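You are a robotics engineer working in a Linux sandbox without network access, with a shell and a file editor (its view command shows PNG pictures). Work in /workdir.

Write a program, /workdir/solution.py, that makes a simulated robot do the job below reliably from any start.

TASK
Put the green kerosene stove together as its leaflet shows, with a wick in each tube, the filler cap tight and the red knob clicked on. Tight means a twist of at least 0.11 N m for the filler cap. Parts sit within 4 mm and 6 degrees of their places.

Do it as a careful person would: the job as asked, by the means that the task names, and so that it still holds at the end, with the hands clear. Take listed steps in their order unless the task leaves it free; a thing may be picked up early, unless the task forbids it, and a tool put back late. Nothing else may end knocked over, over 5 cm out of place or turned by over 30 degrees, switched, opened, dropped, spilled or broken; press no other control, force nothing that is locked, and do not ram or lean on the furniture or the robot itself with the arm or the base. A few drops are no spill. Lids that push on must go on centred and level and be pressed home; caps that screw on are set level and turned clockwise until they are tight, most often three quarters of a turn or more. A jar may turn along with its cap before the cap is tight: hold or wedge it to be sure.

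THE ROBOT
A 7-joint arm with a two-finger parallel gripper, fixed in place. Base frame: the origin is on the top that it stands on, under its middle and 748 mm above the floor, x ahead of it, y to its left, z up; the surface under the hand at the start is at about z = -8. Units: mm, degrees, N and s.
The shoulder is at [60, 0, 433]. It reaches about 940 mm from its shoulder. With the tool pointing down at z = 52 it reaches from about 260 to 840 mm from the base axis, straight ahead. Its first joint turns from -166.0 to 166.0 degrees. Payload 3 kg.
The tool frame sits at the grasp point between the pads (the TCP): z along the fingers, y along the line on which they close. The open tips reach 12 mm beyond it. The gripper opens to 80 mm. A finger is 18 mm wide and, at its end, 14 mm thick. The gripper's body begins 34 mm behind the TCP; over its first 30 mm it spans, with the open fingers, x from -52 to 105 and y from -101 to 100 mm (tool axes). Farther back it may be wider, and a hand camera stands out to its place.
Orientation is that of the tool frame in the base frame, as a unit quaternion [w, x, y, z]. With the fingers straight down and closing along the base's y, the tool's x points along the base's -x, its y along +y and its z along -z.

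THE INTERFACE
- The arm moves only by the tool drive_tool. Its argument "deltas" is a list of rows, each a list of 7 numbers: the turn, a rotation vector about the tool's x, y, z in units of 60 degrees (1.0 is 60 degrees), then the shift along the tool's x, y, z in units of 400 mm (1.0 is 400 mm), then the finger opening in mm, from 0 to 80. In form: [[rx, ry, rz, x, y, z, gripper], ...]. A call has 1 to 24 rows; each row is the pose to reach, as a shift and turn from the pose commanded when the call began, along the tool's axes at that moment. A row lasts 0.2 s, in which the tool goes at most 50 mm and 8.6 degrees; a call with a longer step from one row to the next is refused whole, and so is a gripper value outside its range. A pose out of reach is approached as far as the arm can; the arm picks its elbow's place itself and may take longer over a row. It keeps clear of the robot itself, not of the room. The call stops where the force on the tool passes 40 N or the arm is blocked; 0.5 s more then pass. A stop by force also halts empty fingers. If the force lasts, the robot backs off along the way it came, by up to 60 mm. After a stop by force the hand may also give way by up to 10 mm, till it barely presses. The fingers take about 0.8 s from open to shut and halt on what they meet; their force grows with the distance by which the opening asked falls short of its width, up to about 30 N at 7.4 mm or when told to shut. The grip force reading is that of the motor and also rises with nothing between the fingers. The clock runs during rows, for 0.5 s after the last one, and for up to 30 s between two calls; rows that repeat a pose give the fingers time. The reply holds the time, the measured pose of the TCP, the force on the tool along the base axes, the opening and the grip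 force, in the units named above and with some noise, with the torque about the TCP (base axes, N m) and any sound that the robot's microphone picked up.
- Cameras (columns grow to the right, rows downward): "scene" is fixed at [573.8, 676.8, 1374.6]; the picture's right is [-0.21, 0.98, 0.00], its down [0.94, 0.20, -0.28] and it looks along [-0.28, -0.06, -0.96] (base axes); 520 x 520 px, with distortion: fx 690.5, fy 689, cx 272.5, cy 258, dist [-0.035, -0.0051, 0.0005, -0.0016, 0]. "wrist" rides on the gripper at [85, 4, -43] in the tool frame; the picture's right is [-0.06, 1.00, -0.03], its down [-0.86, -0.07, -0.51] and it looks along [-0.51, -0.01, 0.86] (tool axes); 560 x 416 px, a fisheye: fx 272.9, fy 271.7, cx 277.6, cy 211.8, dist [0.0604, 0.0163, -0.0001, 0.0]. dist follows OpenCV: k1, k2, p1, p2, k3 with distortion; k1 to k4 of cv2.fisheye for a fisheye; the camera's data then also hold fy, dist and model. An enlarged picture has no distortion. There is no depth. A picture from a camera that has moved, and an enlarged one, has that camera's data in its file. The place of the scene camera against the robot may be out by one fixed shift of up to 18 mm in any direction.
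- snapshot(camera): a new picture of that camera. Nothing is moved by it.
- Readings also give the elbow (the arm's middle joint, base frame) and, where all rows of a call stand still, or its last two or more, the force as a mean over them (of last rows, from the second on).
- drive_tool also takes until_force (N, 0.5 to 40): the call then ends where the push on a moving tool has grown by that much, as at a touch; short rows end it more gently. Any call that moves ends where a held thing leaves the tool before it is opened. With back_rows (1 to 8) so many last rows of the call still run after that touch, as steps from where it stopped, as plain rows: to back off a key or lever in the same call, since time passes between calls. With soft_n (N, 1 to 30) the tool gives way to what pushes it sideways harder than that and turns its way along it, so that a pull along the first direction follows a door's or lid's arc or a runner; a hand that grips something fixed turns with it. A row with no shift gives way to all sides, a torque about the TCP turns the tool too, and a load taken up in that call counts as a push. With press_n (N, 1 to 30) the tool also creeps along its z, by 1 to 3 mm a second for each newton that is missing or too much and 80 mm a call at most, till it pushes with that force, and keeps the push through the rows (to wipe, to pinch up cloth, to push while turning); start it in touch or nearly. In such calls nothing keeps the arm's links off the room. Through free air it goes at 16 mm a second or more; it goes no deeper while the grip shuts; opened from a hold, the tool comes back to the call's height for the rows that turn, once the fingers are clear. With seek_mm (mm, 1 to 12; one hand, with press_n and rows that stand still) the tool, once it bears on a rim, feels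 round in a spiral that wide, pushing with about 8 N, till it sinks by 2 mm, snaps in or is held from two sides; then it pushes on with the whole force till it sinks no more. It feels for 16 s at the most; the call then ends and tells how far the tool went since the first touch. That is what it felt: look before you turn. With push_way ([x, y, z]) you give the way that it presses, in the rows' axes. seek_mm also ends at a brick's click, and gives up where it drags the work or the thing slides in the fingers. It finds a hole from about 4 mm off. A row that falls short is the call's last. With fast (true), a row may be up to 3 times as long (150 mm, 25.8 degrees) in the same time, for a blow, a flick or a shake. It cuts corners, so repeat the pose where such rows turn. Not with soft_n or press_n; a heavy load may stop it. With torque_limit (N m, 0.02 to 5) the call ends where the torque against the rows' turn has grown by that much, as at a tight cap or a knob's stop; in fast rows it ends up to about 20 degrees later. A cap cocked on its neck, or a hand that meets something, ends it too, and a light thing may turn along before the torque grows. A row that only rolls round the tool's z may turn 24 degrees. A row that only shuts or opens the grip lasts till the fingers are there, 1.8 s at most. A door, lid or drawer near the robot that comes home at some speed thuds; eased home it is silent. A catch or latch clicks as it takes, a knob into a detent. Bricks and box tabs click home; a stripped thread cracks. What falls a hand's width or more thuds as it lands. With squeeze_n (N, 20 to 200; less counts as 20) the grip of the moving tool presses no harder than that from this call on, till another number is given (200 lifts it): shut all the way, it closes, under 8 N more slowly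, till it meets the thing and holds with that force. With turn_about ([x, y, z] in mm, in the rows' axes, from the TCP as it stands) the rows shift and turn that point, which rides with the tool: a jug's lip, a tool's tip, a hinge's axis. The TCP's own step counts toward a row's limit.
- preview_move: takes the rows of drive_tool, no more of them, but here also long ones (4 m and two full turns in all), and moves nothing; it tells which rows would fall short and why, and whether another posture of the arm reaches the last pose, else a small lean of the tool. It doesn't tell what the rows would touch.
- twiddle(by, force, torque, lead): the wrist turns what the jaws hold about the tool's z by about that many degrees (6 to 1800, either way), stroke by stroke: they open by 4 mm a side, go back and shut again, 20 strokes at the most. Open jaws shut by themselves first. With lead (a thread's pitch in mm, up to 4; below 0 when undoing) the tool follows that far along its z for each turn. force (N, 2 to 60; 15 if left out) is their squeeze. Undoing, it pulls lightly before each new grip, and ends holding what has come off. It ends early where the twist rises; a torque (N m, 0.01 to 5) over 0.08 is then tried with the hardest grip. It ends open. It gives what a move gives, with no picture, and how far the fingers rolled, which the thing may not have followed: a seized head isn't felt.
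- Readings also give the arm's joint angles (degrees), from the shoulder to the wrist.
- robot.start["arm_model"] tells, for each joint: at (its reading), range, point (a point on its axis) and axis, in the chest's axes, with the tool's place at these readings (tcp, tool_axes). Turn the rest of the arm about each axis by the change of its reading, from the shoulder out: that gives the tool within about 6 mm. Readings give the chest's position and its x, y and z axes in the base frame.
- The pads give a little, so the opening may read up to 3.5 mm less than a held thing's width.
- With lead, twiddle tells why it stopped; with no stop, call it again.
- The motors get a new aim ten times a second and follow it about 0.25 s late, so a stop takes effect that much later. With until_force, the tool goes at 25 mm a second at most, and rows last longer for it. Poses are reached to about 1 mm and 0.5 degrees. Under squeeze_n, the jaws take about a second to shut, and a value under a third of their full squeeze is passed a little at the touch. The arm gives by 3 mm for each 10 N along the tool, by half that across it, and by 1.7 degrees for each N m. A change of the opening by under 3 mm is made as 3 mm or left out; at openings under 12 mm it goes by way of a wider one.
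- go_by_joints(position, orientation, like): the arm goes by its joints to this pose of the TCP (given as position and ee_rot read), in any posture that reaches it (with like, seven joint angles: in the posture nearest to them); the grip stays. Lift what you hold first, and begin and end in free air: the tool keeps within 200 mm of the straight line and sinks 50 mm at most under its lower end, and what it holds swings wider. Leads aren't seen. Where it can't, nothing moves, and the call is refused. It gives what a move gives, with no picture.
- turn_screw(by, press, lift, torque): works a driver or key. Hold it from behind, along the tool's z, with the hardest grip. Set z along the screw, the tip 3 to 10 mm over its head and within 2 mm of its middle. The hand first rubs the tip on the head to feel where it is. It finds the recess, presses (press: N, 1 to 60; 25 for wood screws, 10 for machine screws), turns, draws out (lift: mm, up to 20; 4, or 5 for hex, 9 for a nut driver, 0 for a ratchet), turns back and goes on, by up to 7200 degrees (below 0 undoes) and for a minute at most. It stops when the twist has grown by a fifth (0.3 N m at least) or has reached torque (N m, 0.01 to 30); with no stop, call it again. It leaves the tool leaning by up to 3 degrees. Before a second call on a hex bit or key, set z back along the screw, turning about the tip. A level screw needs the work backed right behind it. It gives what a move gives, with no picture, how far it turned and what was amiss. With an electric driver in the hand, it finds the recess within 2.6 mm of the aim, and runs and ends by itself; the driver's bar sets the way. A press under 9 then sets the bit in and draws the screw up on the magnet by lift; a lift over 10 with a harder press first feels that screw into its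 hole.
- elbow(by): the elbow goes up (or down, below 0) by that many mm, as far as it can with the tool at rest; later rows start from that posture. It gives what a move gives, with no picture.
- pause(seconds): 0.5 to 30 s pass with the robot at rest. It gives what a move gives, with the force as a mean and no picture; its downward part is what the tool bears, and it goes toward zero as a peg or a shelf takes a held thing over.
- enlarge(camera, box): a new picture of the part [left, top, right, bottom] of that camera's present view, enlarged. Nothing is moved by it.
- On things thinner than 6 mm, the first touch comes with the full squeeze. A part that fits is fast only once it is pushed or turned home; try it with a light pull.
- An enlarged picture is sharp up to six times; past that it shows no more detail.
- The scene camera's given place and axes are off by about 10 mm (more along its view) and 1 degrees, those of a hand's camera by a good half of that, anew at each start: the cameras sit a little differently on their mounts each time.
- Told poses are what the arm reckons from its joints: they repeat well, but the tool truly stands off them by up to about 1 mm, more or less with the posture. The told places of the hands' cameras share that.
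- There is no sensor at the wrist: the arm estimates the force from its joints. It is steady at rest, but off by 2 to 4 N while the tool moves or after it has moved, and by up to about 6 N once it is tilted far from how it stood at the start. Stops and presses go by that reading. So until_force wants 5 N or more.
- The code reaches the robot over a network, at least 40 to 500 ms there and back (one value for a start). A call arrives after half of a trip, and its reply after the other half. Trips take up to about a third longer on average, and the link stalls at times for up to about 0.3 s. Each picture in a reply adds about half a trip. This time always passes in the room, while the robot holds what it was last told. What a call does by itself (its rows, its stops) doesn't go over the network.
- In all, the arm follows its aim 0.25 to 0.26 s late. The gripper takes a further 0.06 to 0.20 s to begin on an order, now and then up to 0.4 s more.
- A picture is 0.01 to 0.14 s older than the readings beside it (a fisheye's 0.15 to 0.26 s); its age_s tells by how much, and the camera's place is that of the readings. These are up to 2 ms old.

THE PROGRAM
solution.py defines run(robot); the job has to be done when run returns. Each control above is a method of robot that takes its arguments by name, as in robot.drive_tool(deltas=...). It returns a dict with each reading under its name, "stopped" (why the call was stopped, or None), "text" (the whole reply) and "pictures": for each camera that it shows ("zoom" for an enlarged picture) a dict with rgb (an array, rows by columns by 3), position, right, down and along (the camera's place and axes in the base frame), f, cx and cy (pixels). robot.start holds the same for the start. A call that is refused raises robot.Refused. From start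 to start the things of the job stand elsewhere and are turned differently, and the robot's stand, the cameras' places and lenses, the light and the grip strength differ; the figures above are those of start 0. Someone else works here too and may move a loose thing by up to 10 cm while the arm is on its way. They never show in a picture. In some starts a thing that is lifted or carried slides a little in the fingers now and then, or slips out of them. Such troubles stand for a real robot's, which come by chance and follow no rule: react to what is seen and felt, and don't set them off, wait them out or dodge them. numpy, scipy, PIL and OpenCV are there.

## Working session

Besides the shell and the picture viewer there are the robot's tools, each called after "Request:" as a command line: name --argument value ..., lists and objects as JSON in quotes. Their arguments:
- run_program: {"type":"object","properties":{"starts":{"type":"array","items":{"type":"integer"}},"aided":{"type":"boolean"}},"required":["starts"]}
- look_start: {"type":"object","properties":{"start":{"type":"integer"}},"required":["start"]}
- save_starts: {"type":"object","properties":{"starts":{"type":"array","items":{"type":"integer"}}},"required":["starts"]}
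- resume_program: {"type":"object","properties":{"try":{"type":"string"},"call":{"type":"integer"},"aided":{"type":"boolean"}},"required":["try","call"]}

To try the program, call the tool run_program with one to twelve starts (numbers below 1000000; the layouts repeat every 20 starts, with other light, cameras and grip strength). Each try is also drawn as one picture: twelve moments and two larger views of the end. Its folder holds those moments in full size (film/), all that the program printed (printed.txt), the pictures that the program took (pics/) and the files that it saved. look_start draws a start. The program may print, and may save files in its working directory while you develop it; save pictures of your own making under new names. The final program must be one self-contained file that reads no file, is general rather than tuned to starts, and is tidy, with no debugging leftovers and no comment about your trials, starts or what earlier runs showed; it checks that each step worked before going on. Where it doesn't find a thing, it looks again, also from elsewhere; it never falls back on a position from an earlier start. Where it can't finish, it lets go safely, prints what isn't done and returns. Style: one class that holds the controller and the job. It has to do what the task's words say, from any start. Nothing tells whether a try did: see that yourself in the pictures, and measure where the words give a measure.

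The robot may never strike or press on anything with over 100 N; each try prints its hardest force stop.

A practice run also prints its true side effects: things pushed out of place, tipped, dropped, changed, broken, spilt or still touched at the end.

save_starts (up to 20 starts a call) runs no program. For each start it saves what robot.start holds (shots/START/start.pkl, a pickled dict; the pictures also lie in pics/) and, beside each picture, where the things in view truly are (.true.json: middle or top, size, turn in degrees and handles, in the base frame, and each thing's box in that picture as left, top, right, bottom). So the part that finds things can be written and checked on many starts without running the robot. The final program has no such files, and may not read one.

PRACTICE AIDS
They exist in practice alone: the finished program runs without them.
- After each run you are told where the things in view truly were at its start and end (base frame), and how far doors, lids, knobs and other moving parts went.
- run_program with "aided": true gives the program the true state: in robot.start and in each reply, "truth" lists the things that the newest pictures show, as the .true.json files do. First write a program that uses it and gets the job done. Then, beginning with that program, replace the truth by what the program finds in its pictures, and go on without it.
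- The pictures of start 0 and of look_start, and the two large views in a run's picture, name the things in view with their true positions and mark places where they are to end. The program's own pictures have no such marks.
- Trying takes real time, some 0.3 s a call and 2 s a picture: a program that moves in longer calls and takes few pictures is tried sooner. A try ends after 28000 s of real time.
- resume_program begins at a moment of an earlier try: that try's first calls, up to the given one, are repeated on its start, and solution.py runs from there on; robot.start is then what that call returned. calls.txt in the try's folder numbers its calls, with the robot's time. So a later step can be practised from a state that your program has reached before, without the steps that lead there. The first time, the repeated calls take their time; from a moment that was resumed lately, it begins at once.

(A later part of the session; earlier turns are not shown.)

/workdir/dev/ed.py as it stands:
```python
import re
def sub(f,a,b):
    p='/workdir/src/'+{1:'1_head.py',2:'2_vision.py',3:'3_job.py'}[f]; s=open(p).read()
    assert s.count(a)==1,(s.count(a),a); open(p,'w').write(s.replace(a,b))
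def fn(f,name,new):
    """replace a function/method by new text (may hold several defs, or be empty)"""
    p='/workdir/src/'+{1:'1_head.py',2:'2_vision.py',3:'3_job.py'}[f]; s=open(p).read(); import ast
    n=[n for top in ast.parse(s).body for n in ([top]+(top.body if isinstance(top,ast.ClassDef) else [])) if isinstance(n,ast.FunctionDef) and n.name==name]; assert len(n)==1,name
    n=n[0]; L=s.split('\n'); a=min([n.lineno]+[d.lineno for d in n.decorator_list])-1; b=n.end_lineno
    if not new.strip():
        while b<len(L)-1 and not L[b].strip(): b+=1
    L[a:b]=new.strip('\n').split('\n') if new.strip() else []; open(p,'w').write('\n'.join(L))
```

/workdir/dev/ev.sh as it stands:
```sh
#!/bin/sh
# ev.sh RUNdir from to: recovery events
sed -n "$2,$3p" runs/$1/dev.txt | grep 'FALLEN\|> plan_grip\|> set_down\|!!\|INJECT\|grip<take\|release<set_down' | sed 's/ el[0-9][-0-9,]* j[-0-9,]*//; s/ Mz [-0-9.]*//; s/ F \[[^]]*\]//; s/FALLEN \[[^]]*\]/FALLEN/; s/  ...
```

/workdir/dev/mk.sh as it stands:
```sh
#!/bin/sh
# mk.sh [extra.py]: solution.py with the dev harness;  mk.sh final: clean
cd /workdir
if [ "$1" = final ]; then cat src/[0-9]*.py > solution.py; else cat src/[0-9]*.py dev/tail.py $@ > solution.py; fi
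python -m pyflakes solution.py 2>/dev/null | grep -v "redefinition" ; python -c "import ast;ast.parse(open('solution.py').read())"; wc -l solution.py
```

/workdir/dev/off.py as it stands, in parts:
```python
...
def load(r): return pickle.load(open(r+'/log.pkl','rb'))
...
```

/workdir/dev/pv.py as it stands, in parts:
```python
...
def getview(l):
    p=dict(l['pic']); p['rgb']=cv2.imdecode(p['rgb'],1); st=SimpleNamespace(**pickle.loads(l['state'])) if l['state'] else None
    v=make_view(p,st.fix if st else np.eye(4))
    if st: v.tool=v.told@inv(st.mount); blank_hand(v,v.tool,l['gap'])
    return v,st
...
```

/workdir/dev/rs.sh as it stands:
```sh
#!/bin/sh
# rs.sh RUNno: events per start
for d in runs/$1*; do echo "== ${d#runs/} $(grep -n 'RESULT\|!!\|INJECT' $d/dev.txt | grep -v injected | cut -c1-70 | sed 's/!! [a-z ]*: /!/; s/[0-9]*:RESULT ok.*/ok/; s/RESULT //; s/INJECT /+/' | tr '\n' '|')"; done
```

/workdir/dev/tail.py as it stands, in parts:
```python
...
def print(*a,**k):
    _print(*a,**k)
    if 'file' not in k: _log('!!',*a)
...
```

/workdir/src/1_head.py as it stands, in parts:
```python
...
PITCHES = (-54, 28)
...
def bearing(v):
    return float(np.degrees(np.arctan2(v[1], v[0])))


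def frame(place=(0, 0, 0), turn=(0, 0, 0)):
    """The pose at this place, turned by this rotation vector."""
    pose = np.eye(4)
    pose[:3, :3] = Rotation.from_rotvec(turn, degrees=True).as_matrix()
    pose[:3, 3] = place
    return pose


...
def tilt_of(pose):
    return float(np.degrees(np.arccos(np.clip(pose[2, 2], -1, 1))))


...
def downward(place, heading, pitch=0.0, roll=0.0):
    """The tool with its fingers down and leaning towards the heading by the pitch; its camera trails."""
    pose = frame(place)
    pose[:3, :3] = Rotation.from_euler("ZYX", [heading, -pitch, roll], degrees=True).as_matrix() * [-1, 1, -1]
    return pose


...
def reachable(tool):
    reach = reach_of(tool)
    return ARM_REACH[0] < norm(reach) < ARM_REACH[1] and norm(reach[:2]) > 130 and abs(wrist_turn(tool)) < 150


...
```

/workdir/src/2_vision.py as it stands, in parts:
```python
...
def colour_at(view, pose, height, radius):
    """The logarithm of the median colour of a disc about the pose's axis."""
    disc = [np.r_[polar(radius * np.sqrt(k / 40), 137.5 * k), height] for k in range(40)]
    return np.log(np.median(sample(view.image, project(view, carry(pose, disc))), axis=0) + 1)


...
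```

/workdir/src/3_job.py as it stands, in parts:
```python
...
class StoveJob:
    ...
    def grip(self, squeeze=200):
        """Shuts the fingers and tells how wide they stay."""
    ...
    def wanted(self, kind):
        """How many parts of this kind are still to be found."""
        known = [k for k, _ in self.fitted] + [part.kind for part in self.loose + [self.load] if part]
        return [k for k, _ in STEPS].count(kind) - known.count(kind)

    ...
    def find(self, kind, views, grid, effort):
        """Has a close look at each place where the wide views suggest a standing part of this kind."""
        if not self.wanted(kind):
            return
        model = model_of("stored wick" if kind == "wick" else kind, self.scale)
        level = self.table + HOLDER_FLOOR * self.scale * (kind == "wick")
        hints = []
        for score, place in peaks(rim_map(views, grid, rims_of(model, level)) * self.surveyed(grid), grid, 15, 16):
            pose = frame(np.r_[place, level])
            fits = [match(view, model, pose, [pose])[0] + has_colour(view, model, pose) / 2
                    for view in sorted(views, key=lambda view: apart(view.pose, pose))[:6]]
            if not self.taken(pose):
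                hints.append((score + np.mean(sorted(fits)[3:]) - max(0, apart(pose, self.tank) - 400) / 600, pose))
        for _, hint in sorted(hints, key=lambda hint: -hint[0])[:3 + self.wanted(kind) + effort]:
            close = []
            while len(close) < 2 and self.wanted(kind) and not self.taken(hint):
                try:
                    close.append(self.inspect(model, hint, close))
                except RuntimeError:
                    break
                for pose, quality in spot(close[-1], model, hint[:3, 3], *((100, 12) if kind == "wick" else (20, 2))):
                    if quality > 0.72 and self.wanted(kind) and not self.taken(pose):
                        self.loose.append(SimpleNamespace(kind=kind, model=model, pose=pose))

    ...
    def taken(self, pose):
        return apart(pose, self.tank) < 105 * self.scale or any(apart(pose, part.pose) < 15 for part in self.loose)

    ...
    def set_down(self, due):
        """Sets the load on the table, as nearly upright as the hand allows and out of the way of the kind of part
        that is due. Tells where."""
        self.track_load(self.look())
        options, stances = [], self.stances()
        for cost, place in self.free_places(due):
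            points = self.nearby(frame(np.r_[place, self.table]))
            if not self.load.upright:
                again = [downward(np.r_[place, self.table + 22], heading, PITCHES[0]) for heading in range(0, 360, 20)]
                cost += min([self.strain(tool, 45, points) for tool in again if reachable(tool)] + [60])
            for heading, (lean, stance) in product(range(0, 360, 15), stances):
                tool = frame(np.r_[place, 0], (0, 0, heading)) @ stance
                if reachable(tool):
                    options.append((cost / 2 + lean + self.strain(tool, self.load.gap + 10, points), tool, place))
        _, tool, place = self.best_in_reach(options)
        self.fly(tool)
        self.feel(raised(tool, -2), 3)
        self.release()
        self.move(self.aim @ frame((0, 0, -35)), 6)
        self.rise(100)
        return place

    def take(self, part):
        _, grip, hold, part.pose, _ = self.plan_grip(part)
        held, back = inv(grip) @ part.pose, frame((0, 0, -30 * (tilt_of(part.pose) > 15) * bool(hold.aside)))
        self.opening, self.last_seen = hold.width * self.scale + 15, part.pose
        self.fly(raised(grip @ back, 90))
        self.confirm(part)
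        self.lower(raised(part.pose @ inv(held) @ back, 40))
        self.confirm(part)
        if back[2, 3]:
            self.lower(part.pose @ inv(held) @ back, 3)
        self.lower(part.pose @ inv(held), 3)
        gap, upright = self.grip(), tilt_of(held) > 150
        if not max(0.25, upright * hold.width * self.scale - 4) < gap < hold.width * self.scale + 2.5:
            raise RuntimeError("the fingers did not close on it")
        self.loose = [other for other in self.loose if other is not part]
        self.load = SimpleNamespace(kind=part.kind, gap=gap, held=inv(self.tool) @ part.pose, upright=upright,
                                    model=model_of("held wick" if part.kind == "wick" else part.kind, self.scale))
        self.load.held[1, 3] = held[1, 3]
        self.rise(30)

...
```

```bash
cd /workdir; dev/rs.sh 025; dev/ev.sh 025_start16 245 1068 | head -60
```

```text
== 025_start1 85:+cap 1/14 0 h 54|180:!it isn't where it was|ok|321:!it slipped out of the fingers|ok|483:+wick 6/15 0 h 72|ok|601:+inner 11/24 0 h 128|ok|727:!it slipped out of the fingers|840:+spreader 5/24 0 h 30|ok|987:+outer 3/24 0 h 104|
== 025_start10 82:+cap 5/12 0 h 66|ok|209:+knob 3/16 0 h 64|ok|345:+wick 7/14 15 h 67|ok|488:+inner 13/20 -15 h 132|650:!it slipped out of the fingers|836:!it was not found|1095:!it was not found|1323:!the hand met something on its way down|1586:!it isn't where it was|1589:FAIL inner|
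== 025_start14 122:+cap 13/18 0 h 131|250:!it was not found|373:!it isn't where it was|537:!it was not found|723:!it was not found|846:!it isn't where it was|849:FAIL cap|
== 025_start15 95:+cap 1/7 0 h 30|ok|211:+knob 5/13 0 h 89|332:!it was not found|460:!it was not found|624:!it was not found|792:!it was not found|997:!it was not found|1000:FAIL knob|
== 025_start16 84:+cap 13/22 0 h 83|ok|245:+knob 14/23 0 h 130|385:!it was not found|525:!it was not found|653:!it does not sit on its seat|860:!it was not found|1065:!it was not found|1068:FAIL knob|
== 025_start17 81:+cap 9/14 0 h 104|157:!the fingers did not close on it|294:!it was not found|ok|567:+knob 17/26 -15 h 128|ok|715:+wick 8/13 0 h 89|ok|1078:+inner 9/24 0 h 127|1296:!it was not found|1543:!it isn't where it was|1799:!it slipped out of the fingers|ok|2007:+spreader 2/20 0 h 66|ok|2193:+outer 7/15 -15 h 164|ok|2381:+shield 1/16 0 h 49|ok|2580:+stand 8/16 -15 h 187|2760:!it isn't where it was|2946:!it was not found|ok|
== 025_start19 95:+cap 9/16 15 h 115|191:!the hand met something on its way down|ok|316:+knob 13/18 -15 h 122|423:!the fingers did not close on it|ok|607:+wick 7/15 0 h 67|825:!it isn't where it was|1040:!it slipped out of the fingers|1417:!it could not be stood up|1745:!it could not be stood up|2074:!it could not be stood up|2077:FAIL wick|
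== 025_start2 82:+cap 2/16 0 h 49|ok|199:+knob 7/21 0 h 55|ok|343:+wick 8/13 0 h 88|411:!it isn't where it was|477:!it isn't where it was|543:!it isn't where it was|609:!it isn't where it was|ok|1085:+inner 8/22 0 h 87|1157:!the hand was stopped on its way|1159:!! While drawing back: it slipped out of the fingers|1391:!it slipped out of the fingers|1565:!it isn't where it was|ok|1773:+spreader 3/22 15 h 50|ok|1931:+outer 19/24 0 h 199|2099:!it is out of reach|2266:!it is out of reach|2433:!it is out of reach|2600:!it is out of reach|2662:!the hand met something on its way down|2665:FAIL outer|
== 025_start42 50:!! Traceback (most recent call last):|
== 025_start53 93:+cap 5/25 0 h 80|ok|235:+knob 12/19 0 h 129|359:!it was not found|511:!it was not found|
INJECT knob 14/23 0 h 130
!! red knob: injected
 FALLEN #109 knob q0.55 [450.6 145.5 49.2] tilt 86 err [ 2.6 2.5 -16.8] tilt 90
 FALLEN #109 knob q0.80 [447. 144.3 68.3] tilt 90 err [-1. 1.3 2.3] tilt 90
 FALLEN #109 knob q0.52 [444.9 137.8 89.1] tilt 98 err [-3.1 -5.2 23.1] tilt 90
 FALLEN nothing
 FALLEN #121 knob q0.45 [445.8 130.3 47.6] tilt 47 err [ -2.2 -12.7 -18.4] tilt 90
 FALLEN #121 knob q0.44 [442.9 128.3 84.4] tilt 81 err [ -5.1 -14.7 18.4] tilt 90
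 FALLEN #121 knob q0.46 [439.7 118.6 105. ] tilt 95 err [ -8.3 -24.4 39. ] tilt 90
!! red knob: it was not found
 FALLEN #158 knob q0.64 [448.7 144.8 50.1] tilt 84 err [ 0.7 1.8 -15.9] tilt 90
 FALLEN #158 knob q0.62 [449.1 143.5 70.1] tilt 84 err [1.1 0.5 4.1] tilt 90
 FALLEN #158 knob q0.45 [452.2 146.2 91.7] tilt 122 err [ 4.2 3.2 25.7] tilt 90
 FALLEN nothing
 FALLEN #166 knob q0.48 [443.2 126.5 47.8] tilt 62 err [ -4.8 -16.5 -18.2] tilt 90
 FALLEN #166 knob q0.46 [443.5 129.7 88.4] tilt 80 err [ -4.5 -13.3 22.4] tilt 90
 FALLEN #166 knob q0.41 [443.2 127.7 91.8] tilt 78 err [ -4.8 -15.3 25.8] tilt 90
 FALLEN nothing
!! red knob: it was not found
 FALLEN #217 knob q0.60 [448. 144.9 49.9] tilt 85 err [ -0. 1.9 -16.1] tilt 90
 FALLEN #217 knob q0.84 [448.1 143.7 64.9] tilt 89 err [ 0.1 0.7 -1.1] tilt 90
 FALLEN #217 knob q0.48 [443.1 139.3 89.7] tilt 99 err [-4.9 -3.7 23.7] tilt 90
 > plan_grip knob cost 52.6 strain 31.6 turn 82 tilt 36 slant 54
 > plan_grip knob cost 20.4 strain 6.1 turn 97 tilt 61 slant 30
 > plan_grip stand cost 1.8 strain 1.8 turn 28 tilt 0 slant 0
 > plan_grip knob cost 52.6 strain 31.6 turn 82 tilt 36 slant 54
 > plan_grip spreader cost 9.5 strain 2.5 turn 112 tilt 28 slant 28
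 > plan_grip stand cost 1.8 strain 1.8 turn 28 tilt 0 slant 0
564 t1497 grip<take<pick [439.6 -73.4 123.5] h62 g 20.9 40.8
 > set_down stand cost 16.3 (best 16.3) turn 5 tilt 0 part tilt 0 [363.4 -50.9]
570 t1511 release<set_down<pick [ 409.7 -125.8 123.3] h30 g 29.0 0.0
 FALLEN #224 stand q0.96 [364.7 -49.6 63.8] tilt 0 err [-0.3 0.4 -1.2] tilt 0
 > plan_grip knob cost 25.6 strain 12.7 turn -82 tilt 67 slant 24
593 t1585 grip<take<pick [449.3 142. 77.2] h-16 g 25.3 41.4
!! red knob: it does not sit on its seat
 FALLEN nothing
!! red knob: it was not found
 FALLEN nothing
!! red knob: it was not found
```

```bash
cd /workdir; dev/ev.sh 025_start19 607 1420 | grep -v "FALLEN nothing" | head -70
```

```text
INJECT wick 7/15 0 h 67
!! wick: injected
 FALLEN #221 wick q0.47 [551.2 251.9 59.7] tilt 89 err [ 310.2 -344.1 61.7] tilt 90
 FALLEN #225 wick q0.85 [240.2 595.3 -2. ] tilt 87 err [-0.8 -0.7 0. ] tilt 90
 FALLEN #225 wick q0.55 [231.4 559.4 48.4] tilt 165 err [ -9.6 -36.6 50.4] tilt 90
 FALLEN #225 wick q0.39 [252.1 574.6 153.3] tilt 96 err [ 11.1 -21.4 155.3] tilt 90
 > plan_grip wick cost 59.9 strain 11.6 turn -18 tilt 28 slant 92
605 t1819 grip<take<pick [240.8 594.9 9.8] h100 g 50.0 32.7
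 > set_down wick cost 51.5 (best 51.5) turn -79 tilt 46 part tilt 84 [ 20.1 561.3]
612 t1849 release<set_down<pick [ 21.1 564.6 10.6] h60 g 58.0 0.1
 FALLEN #232 wick q0.96 [ 17.2 559.1 -1.8] tilt 89 err [-0.8 -0.9 0.2] tilt 90
 > plan_grip wick cost 30.9 strain 5.4 turn 1 tilt 20 slant 72
!! wick: it isn't where it was
 FALLEN #270 wick q0.86 [ 21.5 498.6 -3.5] tilt 89 err [-0.5 -1.4 -1.5] tilt 90
 > plan_grip wick cost 33.4 strain 7.5 turn -136 tilt 42 slant 48
723 t2160 grip<take<pick [ 34.5 501.3 14.6] h2 g 7.6 33.2
 > set_down wick cost 17.5 (best 12.5) turn 10 tilt 40 part tilt 9 [ -9.7 641.3]
!! wick: it slipped out of the fingers
 FALLEN #310 wick q0.94 [ 52.5 463.3 -2.4] tilt 90 err [-0.5 -0.7 -0.4] tilt 90
 > plan_grip wick cost 63.3 strain 34.3 turn -146 tilt 31 slant 60
839 t2455 grip<take<pick [ 64. 463. 14.1] h-12 g 8.0 32.6
 > set_down wick cost 24.8 (best 20.0) turn 10 tilt 40 part tilt 23 [ -9.9 641.1]
864 t2499 release<set_down<pick [ -0.6 636.8 33.6] h150 g 15.8 0.1
 FALLEN #317 wick q0.94 [-25.3 654.2 -1.7] tilt 90 err [-0.3 -1.8 0.3] tilt 90
 > plan_grip wick cost 47.0 strain 4.0 turn -1 tilt 0 slant 90
883 t2553 grip<take<pick [-14.3 646. 7.7] h140 g 9.0 33.2
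 > set_down wick cost 37.8 (best 37.8) turn 25 tilt 30 part tilt 60 [ -9.9 621.1]
889 t2583 release<set_down<pick [ 6.3 616.1 10.3] h165 g 17.0 0.2
 FALLEN #324 wick q0.96 [-14.9 622. -2.1] tilt 89 err [-0.9 -1. -0.1] tilt 90
 > plan_grip wick cost 46.1 strain 4.6 turn 23 tilt 5 slant 84
907 t2636 grip<take<pick [ -2.9 619.3 7.2] h164 g 9.0 32.6
 > set_down wick cost 34.6 (best 34.6) turn 25 tilt 30 part tilt 54 [ -9.9 621.1]
913 t2665 release<set_down<pick [ 4. 617.4 11.3] h165 g 17.0 0.1
 FALLEN #331 wick q0.91 [-16.5 623. -2.7] tilt 89 err [-0.5 -1. -0.7] tilt 90
 > plan_grip wick cost 46.6 strain 3.6 turn 24 tilt 1 slant 90
931 t2717 grip<take<pick [ -3.4 620.2 7.4] h165 g 9.0 32.9
 > set_down wick cost 37.4 (best 37.4) turn 25 tilt 30 part tilt 60 [ -9.9 621.1]
937 t2746 release<set_down<pick [ 5.7 617.3 9.2] h165 g 17.0 0.1
 FALLEN #338 wick q0.90 [-14.1 625. -3. ] tilt 89 err [-1.1 -1. -1. ] tilt 90
 > plan_grip wick cost 46.1 strain 4.6 turn 23 tilt 5 slant 84
955 t2798 grip<take<pick [ -2.2 621.9 7.6] h164 g 9.0 32.9
 > set_down wick cost 34.2 (best 34.2) turn 25 tilt 30 part tilt 54 [ -9.9 621.1]
961 t2828 release<set_down<pick [ 4.6 617.7 11.7] h165 g 17.0 0.1
 FALLEN #345 wick q0.95 [-16.2 622.4 -2.3] tilt 88 err [-0.2 -1.6 -0.3] tilt 90
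 > plan_grip wick cost 45.9 strain 4.4 turn 25 tilt 4 slant 84
979 t2881 grip<take<pick [ -3.4 620.5 7.9] h166 g 9.0 32.9
 > set_down wick cost 34.7 (best 34.7) turn 25 tilt 30 part tilt 55 [ -9.9 621.1]
985 t2912 release<set_down<pick [ 5.3 616.2 9.8] h165 g 17.0 0.1
 FALLEN #352 wick q0.95 [-16.6 621.4 -1.4] tilt 90 err [-0.6 -1.6 0.6] tilt 90
 > plan_grip wick cost 46.9 strain 3.9 turn 24 tilt 0 slant 90
1003 t2965 grip<take<pick [ -3.3 618.9 6.9] h166 g 9.0 33.2
 > set_down wick cost 37.2 (best 37.2) turn 25 tilt 30 part tilt 60 [ -9.9 621.1]
1009 t2995 release<set_down<pick [ 6.2 616.5 10.3] h165 g 17.0 0.1
 FALLEN #359 wick q0.95 [-14.3 621.8 -2.7] tilt 89 err [-1.3 -1.2 -0.7] tilt 90
!! wick: it could not be stood up
```

```bash
cd /workdir; sed -n 343,415p runs/025_start2/dev.txt | grep -v "go_by_joints\|inspect" | sed 's/ el[0-9][-0-9,]* j[-0-9,]*//; s/ Mz [-0-9.]*//; s/  */ /g' | cut -c1-130 | tail -22; sed -n 620,656p runs/025_start16/dev.txt | sed 's/ el[0-9][-0-9,]* j[-0-9,]*//; s/ Mz [-0-9.]*//; s/  */ /g' | cut -c1-160 | tail -24
```

```text
 #133 find<survey stored wick 0.84 [ 80.6 744.3 3. ] tilt 0.0 err [29.6 27.3 -0.3] tilt 0 
 #133 find<survey stored wick 0.48 [ 3.6 766.6 3. ] tilt 0.0 err [13.6 -7.4 -0.3] tilt 0 
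 #133 find<survey stored wick 0.57 [ 28. 792.9 3. ] tilt 0.0 err [ 9. -12.1 -0.3] tilt 0 
 #133 find<survey stored wick 0.52 [ 54.6 768.5 3. ] tilt 0.0 err [ 5.6 -7.5 -0.3] tilt 0 
 #133 find<survey stored wick 0.36 [ 50.6 727.1 3. ] tilt 0.0 err [-0.4 10.1 -0.3] tilt 0 
 #133 find<survey stored wick 0.30 [ 6.7 868.1 3. ] tilt 0.0 err [-12.3 63.1 -0.3] tilt 0 
 #134 find<survey spreader 0.79 [404. 330.5 -2.8] tilt 0.0 err [-0. -0.5 0.2] tilt 0 
 #134 find<survey spreader 0.28 [399.8 320.4 -2.8] tilt 0.0 err [ -4.2 -10.6 0.2] tilt 0 
 > plan_grip wick cost 1.9 strain 0.2 turn -36 tilt 7 slant 7
 > plan_grip wick cost 0.2 strain 0.2 turn -38 tilt 0 slant 0
 > plan_grip wick cost 0.3 strain 0.3 turn -46 tilt 0 slant 0
 > plan_grip wick cost 2.7 strain 0.9 turn 30 tilt 7 slant 7
 > plan_grip wick cost 4.4 strain 0.9 turn -48 tilt 14 slant 14
 > plan_grip wick cost 0.2 strain 0.2 turn 37 tilt 0 slant 0
 > plan_grip wick cost 0.2 strain 0.2 turn 37 tilt 0 slant 0
363 t899 follow<fly<take [259.9 612.1 160. ] h141 F [ 0.2 -2.2 -1.4] g 26.0 0.1
364 t903 follow<fly<take [ 80.6 744. 159.9] h170 F [ 0.3 -0.9 -0.3] g 26.0 0.1
 #135 confirm<take stored wick 0.34 [ 80.7 744. 3. ] tilt 0.0 err [29.7 27. -0.3] tilt 0 
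!! wick: it isn't where it was
366 t905 follow<rise<withdraw [ 80.5 744.5 189.3] h170 F [-0.7 -2.9 -1.1] g 26.0 0.1
367 t907 follow<fly<withdraw [ 80.4 743.9 299.8] h170 F [-0.5 -2.1 -1.4] g 26.0 0.0
 #136 track_tank<locate tank 0.88 [ 87. 522.9 -2.8] tilt 0.0 yaw 134.6 err [ 1. -0.1 0.2] tilt 0 yaw -0.4 
 > plan_turn cost 20.0
595 t1592 follow<fly<place [374.3 299.3 134. ] h-60 F [ 0.2 1.6 -1.3] g 25.3 40.7
 #230 track_load<line_up knob 0.70 [377.1 287.8 123.1] tilt 0.8 err [-2.9 -2.3 -2.8] tilt 3 slide [ 0.2 -0. -0.3] [-0. 0.8 0.1]
 #230 track_load<line_up knob 0.86 [375.7 290.3 126. ] tilt 2.2 err [-4.2 -0. 0.1] tilt 3 slide [ 1.2 0. -4.3] [-0.1 2.1 0. ]
 #230 track_tank<line_up tank 0.77 [433.4 218.9 -8.6] tilt 0.0 yaw 99.6 err [ 0.4 -0.1 -0.4] tilt 0 yaw 0.6 
597 t1594 follow<place [376. 297.5 133.5] h-61 F [-1.5 1.4 -1.2] g 25.3 41.2
598 t1597 follow<feel<lower [375. 295.9 85. ] h-61 F [-0.7 0.7 -0.4] g 25.3 41.2 the forearm leant on something, up to 11 N stopped in row 6: the arm was blocke
599 t1598 follow<feel<lower [375.6 296.7 83.8] h-61 F [-0.8 0.8 -0.5] g 25.3 41.4
 #231 track_load<line_up knob 0.69 [377.4 287.7 76.4] tilt 0.6 err [-3.6 0.6 -0.5] tilt 1 slide [-0.1 0.3 -0. ] [-0.2 0.7 -0.2]
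 #231 track_load<line_up knob 0.71 [377.2 288. 75.9] tilt 3.5 err [-3.6 0.5 -1. ] tilt 1 slide [-0.1 0.2 0.1] [-0.3 3.5 -0.1]
 #231 track_tank<line_up tank 0.73 [433.3 218.9 -8.6] tilt 0.0 yaw 99.5 err [ 0.3 -0.1 -0.4] tilt 0 yaw 0.5 
601 t1599 follow<feel<place [375. 296.5 80.9] h-61 F [ 0. 0.9 -1.2] g 25.3 41.0 the forearm leant on something, up to 12 N
602 t1600 release<place [375. 296.6 80.9] h-61 F [ 0.1 0.9 -1. ] g 33.1 0.0
603 t1602 follow<rise<place [375.2 296.4 105.5] h-61 F [-1.5 1.4 -1.4] g 33.1 0.1
604 t1606 follow<swing<fly [375. 296.6 379.9] h-61 F [-0.2 0.7 -2.3] g 33.1 0.0
605 t1611 go_by_joints<swing<fly go_by_joints [438.4 356.5 399.7] h-60 F [-0.1 0.5 -0.7] g 33.1 0.1
606 t1614 follow<fly<inspect [376.2 289.9 200.5] h-61 F [-0.2 1.8 0.3] g 33.1 0.1
 #232 track_tank<locate tank 0.83 [433.7 219.5 -8.6] tilt 0.0 yaw 99.6 err [ 0.7 0.5 -0.4] tilt 0 yaw 0.6 
 #232 locate knob 0.32 [377.1 288. 59. ] tilt 0.2 err [-18.9 10. 1.1] tilt 134 
 #232 locate knob 0.32 [377.4 287.2 59.8] tilt 10.1 err [-17.2 8.5 1.8] tilt 134 
!! red knob: it does not sit on its seat
608 t1621 follow<rise<withdraw [375.9 290.3 230.9] h-61 F [ 0.1 1.8 -1.3] g 33.1 0.2
609 t1623 follow<fly<withdraw [376. 290.4 299.8] h-61 F [-0.5 1.7 -1.2] g 33.1 0.1
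610 t1625 follow<fly<inspect [376.7 291.5 220. ] h-61 F [-0.4 1.7 -0.6] g 33.1 0.0
```

```bash
cd /workdir; dev/ev.sh 025_start10 488 1589 | grep -v "FALLEN nothing" | head -50; grep "#133" runs/025_start2/dev.txt | head -7 | cut -c1-100; K=8 python dev/pv.py 025_start2 1 133
```

```text
INJECT inner 13/20 -15 h 132
!! inner sleeve: injected
 FALLEN #168 inner q0.93 [424.4 420.3 39.1] tilt 146 err [-0.6 -0.7 0.1] tilt 34
 FALLEN #168 inner q0.50 [410.6 414.3 68.9] tilt 164 err [-14.4 -6.7 29.9] tilt 34
 FALLEN #168 inner q0.48 [427.9 417. 109.9] tilt 129 err [ 2.9 -4. 70.9] tilt 34
 > plan_grip inner cost 48.3 strain 34.3 turn 33 tilt 34 slant 12
 > plan_grip inner cost 12.0 strain 3.4 turn -45 tilt 24 slant 12
 > plan_grip stand cost 1.3 strain 1.3 turn 16 tilt 0 slant 0
448 t1279 grip<take<pick [297.5 463.8 116.2] h124 g 19.1 27.8
 > set_down stand cost 23.2 (best 23.2) turn -6 tilt 0 part tilt 1 [494.1 98.5]
!! inner sleeve: it slipped out of the fingers
 FALLEN #206 inner q0.62 [427.2 422.3 38.5] tilt 33 err [-0.8 -0.7 -0.5] tilt 33
 FALLEN #206 inner q0.40 [392.1 476.1 69.5] tilt 128 err [-35.9 53.1 30.5] tilt 33
 FALLEN #206 inner q0.46 [390.2 470.8 121.5] tilt 121 err [-37.8 47.8 82.5] tilt 33
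 FALLEN #210 inner q0.45 [430.8 518.6 69.2] tilt 69 err [ 2.8 95.6 30.2] tilt 33
 FALLEN #214 inner q0.46 [364.3 460.7 13.1] tilt 105 err [-63.7 37.7 -25.9] tilt 33
 FALLEN #218 inner q0.64 [426.9 422.1 39.2] tilt 147 err [-1.1 -0.9 0.2] tilt 33
 FALLEN #218 inner q0.50 [504.8 481.1 61.8] tilt 110 err [76.8 58.1 22.8] tilt 33
 FALLEN #218 inner q0.47 [491.9 498.5 107.3] tilt 122 err [63.9 75.5 68.3] tilt 33
 FALLEN #222 inner q0.40 [323.3 639.6 16.3] tilt 96 err [-104.7 216.6 -22.7] tilt 33
 FALLEN #226 inner q0.62 [426.9 422.4 38.5] tilt 147 err [-1.1 -0.6 -0.5] tilt 33
 FALLEN #226 inner q0.47 [464.8 423.6 130.7] tilt 89 err [36.8 0.6 91.7] tilt 33
 FALLEN #226 inner q0.50 [472.9 405.5 154.8] tilt 59 err [ 44.9 -17.5 115.8] tilt 33
!! inner sleeve: it was not found
 FALLEN #277 inner q0.60 [427.1 422.4 38.2] tilt 33 err [-0.9 -0.6 -0.8] tilt 33
 FALLEN #277 inner q0.39 [404.2 432. 78.9] tilt 78 err [-23.8 9. 39.9] tilt 33
 FALLEN #277 inner q0.47 [390.6 470.9 121.7] tilt 120 err [-37.4 47.9 82.7] tilt 33
 FALLEN #281 inner q0.45 [465.7 497.2 86. ] tilt 96 err [37.7 74.2 47. ] tilt 33
 FALLEN #285 inner q0.45 [365.7 461.7 10.9] tilt 74 err [-62.3 38.7 -28.1] tilt 33
 FALLEN #289 inner q0.65 [426.9 422.1 39. ] tilt 33 err [-1.1 -0.9 0. ] tilt 33
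 FALLEN #289 inner q0.50 [512.7 493.9 77.3] tilt 58 err [84.7 70.9 38.3] tilt 33
 FALLEN #289 inner q0.45 [454.4 441.1 127.8] tilt 102 err [26.4 18.1 88.8] tilt 33
 FALLEN #293 inner q0.39 [384.9 540.1 87.8] tilt 80 err [-43.1 117.1 48.8] tilt 33
 FALLEN #297 inner q0.69 [426.8 422.1 38.8] tilt 33 err [-1.2 -0.9 -0.2] tilt 33
 FALLEN #297 inner q0.44 [464.9 422.1 132. ] tilt 89 err [36.9 -0.9 93. ] tilt 33
 FALLEN #297 inner q0.47 [475.4 403.4 158.3] tilt 65 err [ 47.4 -19.6 119.3] tilt 33
 FALLEN #301 inner q0.44 [202.8 499.7 78.7] tilt 99 err [-225.2 76.7 39.7] tilt 33
 FALLEN #305 inner q0.41 [305.3 465.5 94.7] tilt 81 err [-122.7 42.5 55.7] tilt 33
 FALLEN #305 inner q0.35 [326.4 472. 124.6] tilt 107 err [-101.6 49. 85.6] tilt 33
 FALLEN #305 inner q0.43 [298.1 452.5 118.9] tilt 81 err [-129.9 29.5 79.9] tilt 33
!! inner sleeve: it was not found
 FALLEN #360 inner q0.61 [427.1 422.4 38.2] tilt 33 err [-0.9 -0.6 -0.8] tilt 33
 FALLEN #360 inner q0.45 [403.2 433.1 80. ] tilt 78 err [-24.8 10.1 41. ] tilt 33
 FALLEN #360 inner q0.41 [389.6 471.9 118.4] tilt 119 err [-38.4 48.9 79.4] tilt 33
 FALLEN #364 inner q0.45 [472.7 493.4 82.9] tilt 104 err [44.7 70.4 43.9] tilt 33
 FALLEN #368 inner q0.47 [283.8 513.6 73.2] tilt 114 err [-144.2 90.6 34.2] tilt 33
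 FALLEN #372 inner q0.67 [427. 422.2 39.1] tilt 147 err [-1. -0.8 0.1] tilt 33
 FALLEN #372 inner q0.48 [504. 480.5 62.2] tilt 110 err [76. 57.5 23.2] tilt 33
 FALLEN #372 inner q0.50 [443.4 439.7 121.7] tilt 114 err [15.4 16.7 82.7] tilt 33
 FALLEN #376 inner q0.37 [379.2 572.9 50.7] tilt 94 err [-48.8 149.9 11.7] tilt 33
   #133 find<survey stored wick 0.96 [ 21. 745.   3.] tilt 0.0  err [ 0.   0.  -0.3] tilt 0 
   #133 find<survey stored wick 0.95 [ 51.9 716.4   3. ] tilt 0.0  err [ 0.9 -0.6 -0.3] tilt 0 
   #133 find<survey stored wick 0.98 [ 49.7 775.9   3. ] tilt 0.0  err [ 0.7 -0.1 -0.3] tilt 0 
   #133 find<survey stored wick 0.95 [ -9.8 773.7   3. ] tilt 0.0  err [ 0.2 -0.3 -0.3] tilt 0 
   #133 find<survey stored wick 0.91 [ 18.8 804.5   3. ] tilt 0.0  err [-0.2 -0.5 -0.3] tilt 0 
   #133 find<survey stored wick 0.56 [ 29.9 742.1   3. ] tilt 0.0  err [ 8.9 -2.9 -0.3] tilt 0 
   #133 find<survey stored wick 0.84 [ 80.6 744.3   3. ] tilt 0.0  err [29.6 27.3 -0.3] tilt 0 
```

View /workdir/v/a.png

```text
read_image /workdir/v/a.png failed: ret.returncode=1, ret.stderr=b'convert: the picture is 4480x4480 pixels; each side may be at most 4096\n'
```

```bash
cd /workdir; cat dev/pv.py | head -30; K=1.2 RAW=1 python dev/pv.py 025_start2 1 133
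```

```text
# pv.py RUN cols idx... : logged pictures with the fitted outlines (env S, O, RAW=1, ALL=1, C=crop half size about the fit)
from off import *
def rundir(run): return run if os.path.exists(run) else 'runs/'+run if os.path.exists('runs/'+run) else sorted(glob.glob(f'runs/{run}*'))[-1]
def getview(l):
    p=dict(l['pic']); p['rgb']=cv2.imdecode(p['rgb'],1); st=SimpleNamespace(**pickle.loads(l['state'])) if l['state'] else None
    v=make_view(p,st.fix if st else np.eye(4))
    if st: v.tool=v.told@inv(st.mount); blank_hand(v,v.tool,l['gap'])
    return v,st
if __name__=='__main__':
    ims=[]; L=None
    for a in [sys.argv[1]+':']+sys.argv[3:]:
        if a.endswith(':'): L=load(rundir(a[:-1]))['pics']; continue
        i=int(a); l=L[i]; v,st=getview(l); k=float(os.environ.get('K',1))
        im=cv2.resize(v.lens['rgb'][...,::-1],None,fx=k,fy=k,interpolation=cv2.INTER_CUBIC)
        best={}
        for n,f in enumerate(l['fits']):
            key=n if os.environ.get('ALL') else f[0].shape
            if key not in best or f[2]>best[key][2]: best[key]=f
        for (m,p,q,sc),col in zip(best.values(),[(255,255,0),(255,0,255),(0,255,255)]*20):
            v.screens=sc; pts=outline(m,p,v)[0]
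            if not os.environ.get('RAW') and len(pts):
                for u in project(v,carry(p,pts)): cv2.circle(im,tuple(np.round(((u+.5)*k-.5)*16).astype(int).tolist()),12,col,-1,cv2.LINE_AA,4)
        if os.environ.get('C') and best:
            m,p=list(best.values())[0][:2]; h=int(int(os.environ['C'])*k); u=project(v,hull_of(m,p)).mean(0)*k
            im=cv2.getRectSubPix(im,(2*h,2*h),(float(round(u[0]))+.5,float(round(u[1]))+.5))
        cv2.putText(im,'%d %s %s'%(i,l['who'][:14],' '.join('%.2f'%f[2] for f in best.values())),(4,16),0,0.55,(0,255,255),2); ims.append(im)
    mont(ims,int(sys.argv[2]),os.environ.get('O','v/a.png'),float(os.environ.get('S',1)))
```

View /workdir/v/a.png

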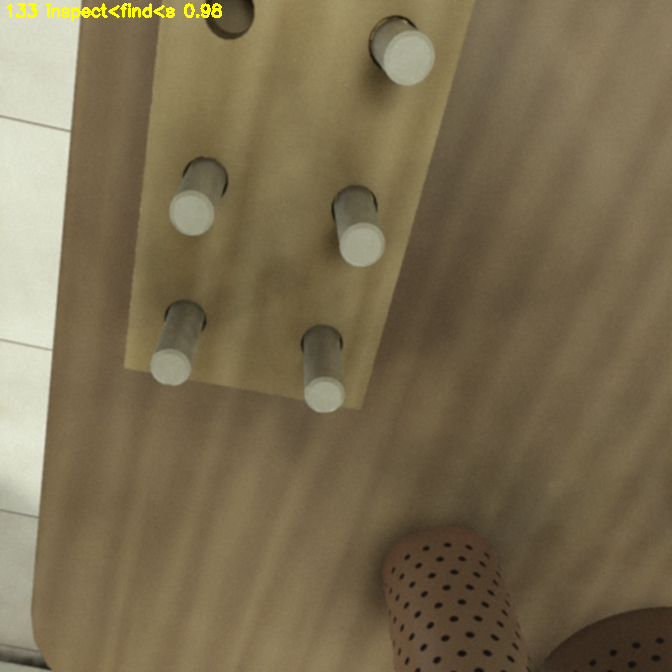

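```bash
cd /workdir; cat > dev/t_sw.py <<'EOF'
from pv import *
T=[];F=[]
for d in sorted(glob.glob('runs/024*')+glob.glob('runs/025*')+glob.glob('runs/019*')):
    try: L=load(d)['pics']
    except Exception: continue
    t0=[];f0=[]
    for l in L:
        f=[f for f in l['fits'] if f[0].shape=='stored wick' and f[2]>0.6]
        if not f: continue
        v,st=getview(l); W=[t for t in v.lens.get('truth') or [] if t['name']=='stove wick']
        for m,p,q,_ in f:
            e=min([norm(p[:2,3]-t['centre'][:2]) for t in W]+[99])
            x=(colour_at(v,p,53*m.scale,4)-colour_at(v,p,20*m.scale,16))
            (t0 if e<2.5 else f0).append(np.r_[x.mean(),x[2],q,e])
    if t0: print(d[5:],len(t0),np.min(t0,0)[:3].round(2).tolist(),'| false',[x[[0,1,2,3]].round(2).tolist() for x in f0 if x[2]>0.68][:4])
EOF
python dev/t_sw.py | cut -c1-170
```

```text
019_start0 23 [0.09, 0.19, 0.62] | false []
019_start11 18 [0.18, 0.32, 0.87] | false []
019_start12 21 [0.27, 0.44, 0.72] | false []
019_start13 18 [0.4, 0.56, 0.82] | false []
019_start22 24 [0.32, 0.44, 0.94] | false [[-0.37, -0.36, 0.69, 13.68]]
019_start3 18 [0.33, 0.45, 0.74] | false []
019_start34 18 [0.31, 0.42, 0.87] | false []
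019_start5 24 [-0.1, -0.06, 0.68] | false []
019_start6 18 [0.41, 0.57, 0.86] | false []
019_start7 22 [0.37, 0.52, 0.83] | false []
019_start8 18 [0.24, 0.35, 0.82] | false []
019_start9 15 [0.34, 0.54, 0.7] | false [[0.48, 0.69, 0.89, 2.72], [0.45, 0.67, 0.96, 2.55], [0.45, 0.65, 0.92, 2.82]]
024_start41 18 [0.33, 0.44, 0.72] | false []
024_start44 18 [0.21, 0.35, 0.9] | false []
024_start50 18 [0.31, 0.44, 0.83] | false []
024_start53 36 [0.44, 0.55, 0.92] | false []
024_start54 26 [0.29, 0.38, 0.67] | false [[0.93, 1.07, 0.91, 2.77]]
024_start55 18 [0.42, 0.57, 0.78] | false []
024_start56 18 [0.38, 0.53, 0.92] | false []
024_start57 18 [0.26, 0.35, 0.88] | false []
024_start58 18 [0.19, 0.32, 0.7] | false []
024_start59 18 [0.3, 0.38, 0.74] | false []
024_start60 23 [0.3, 0.4, 0.89] | false [[0.69, 0.85, 0.71, 2.63]]
025_start10 71 [0.31, 0.48, 0.62] | false [[-0.11, -0.12, 0.78, 72.04], [0.7099999785423279, 0.6800000071525574, 0.699999988079071, 99.0], [0.10999999940395355, 0.1000000
025_start14 47 [0.37, 0.51, 0.69] | false [[0.46, 0.58, 0.94, 2.51]]
025_start15 57 [0.39, 0.53, 0.92] | false []
025_start16 47 [0.41, 0.58, 0.95] | false []
025_start17 79 [0.27, 0.37, 0.81] | false [[-0.4, -0.46, 0.73, 13.41], [0.009999999776482582, 0.0, 0.6899999976158142, 99.0], [0.009999999776482582, 0.0, 0.68000000715255
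025_start19 98 [0.41, 0.59, 0.63] | false [[0.5600000023841858, 0.5600000023841858, 0.699999988079071, 99.0], [0.7099999785423279, 0.9200000166893005, 0.6800000071525574,
025_start2 87 [0.34, 0.52, 0.87] | false [[0.14, 0.15, 0.84, 40.25], [0.2, 0.21, 0.79, 40.42], [0.11, 0.1, 0.78, 40.17], [0.15, 0.16, 0.8, 40.33]]
```

```bash
cd /workdir/dev && cat > p24.py <<'EOF'
from ed import *
sub(3,'''            if not self.load.upright:
                again = [downward(np.r_[place, self.table + 22], heading, PITCHES[0]) for heading in range(0, 360, 20)]
                cost += min([self.strain(tool, 45, points) for tool in again if reachable(tool)] + [60])
            for heading, (lean, stance) in product(range(0, 360, 15), stances):
                tool = frame(np.r_[place, 0], (0, 0, heading)) @ stance
                if reachable(tool):
                    options.append((cost / 2 + lean + self.strain(tool, self.load.gap + 10, points), tool, place))
''','''            regrips = [downward(np.r_[place, self.table + 22], heading, PITCHES[0]) for heading in range(0, 360, 15)]
            regrips = [self.strain(tool, 45, points) if reachable(tool) else 80 for tool in regrips]
            for heading, (lean, stance) in product(range(0, 360, 15), stances):
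                tool = frame(np.r_[place, 0], (0, 0, heading)) @ stance
                pose = tool @ self.load.held
                later = regrips[round(bearing(pose[:, 2]) / 15) % 24] * (tilt_of(pose) > 12)
                if reachable(tool):
                    strain = self.strain(tool, self.load.gap + 10, points)
                    options.append(((cost + later) / 2 + lean + strain, tool, place))
''')
sub(3,'''        gap, upright = self.grip(), tilt_of(held) > 150
''','''        gap, upright = self.grip(), tilt_of(held) > 150 and tilt_of(part.pose) < 60
''')
sub(3,'''                    if quality > 0.72 and self.wanted(kind) and not self.taken(pose):
''','''                    like_socket = kind == "wick" and norm((close[-1].pose - pose)[:2, 3]) < 45
                    if quality > 0.72 and not like_socket and self.wanted(kind) and not self.taken(pose):
''')
EOF
python p24.py; cd ..; dev/mk.sh
```

```text
1627 solution.py
```

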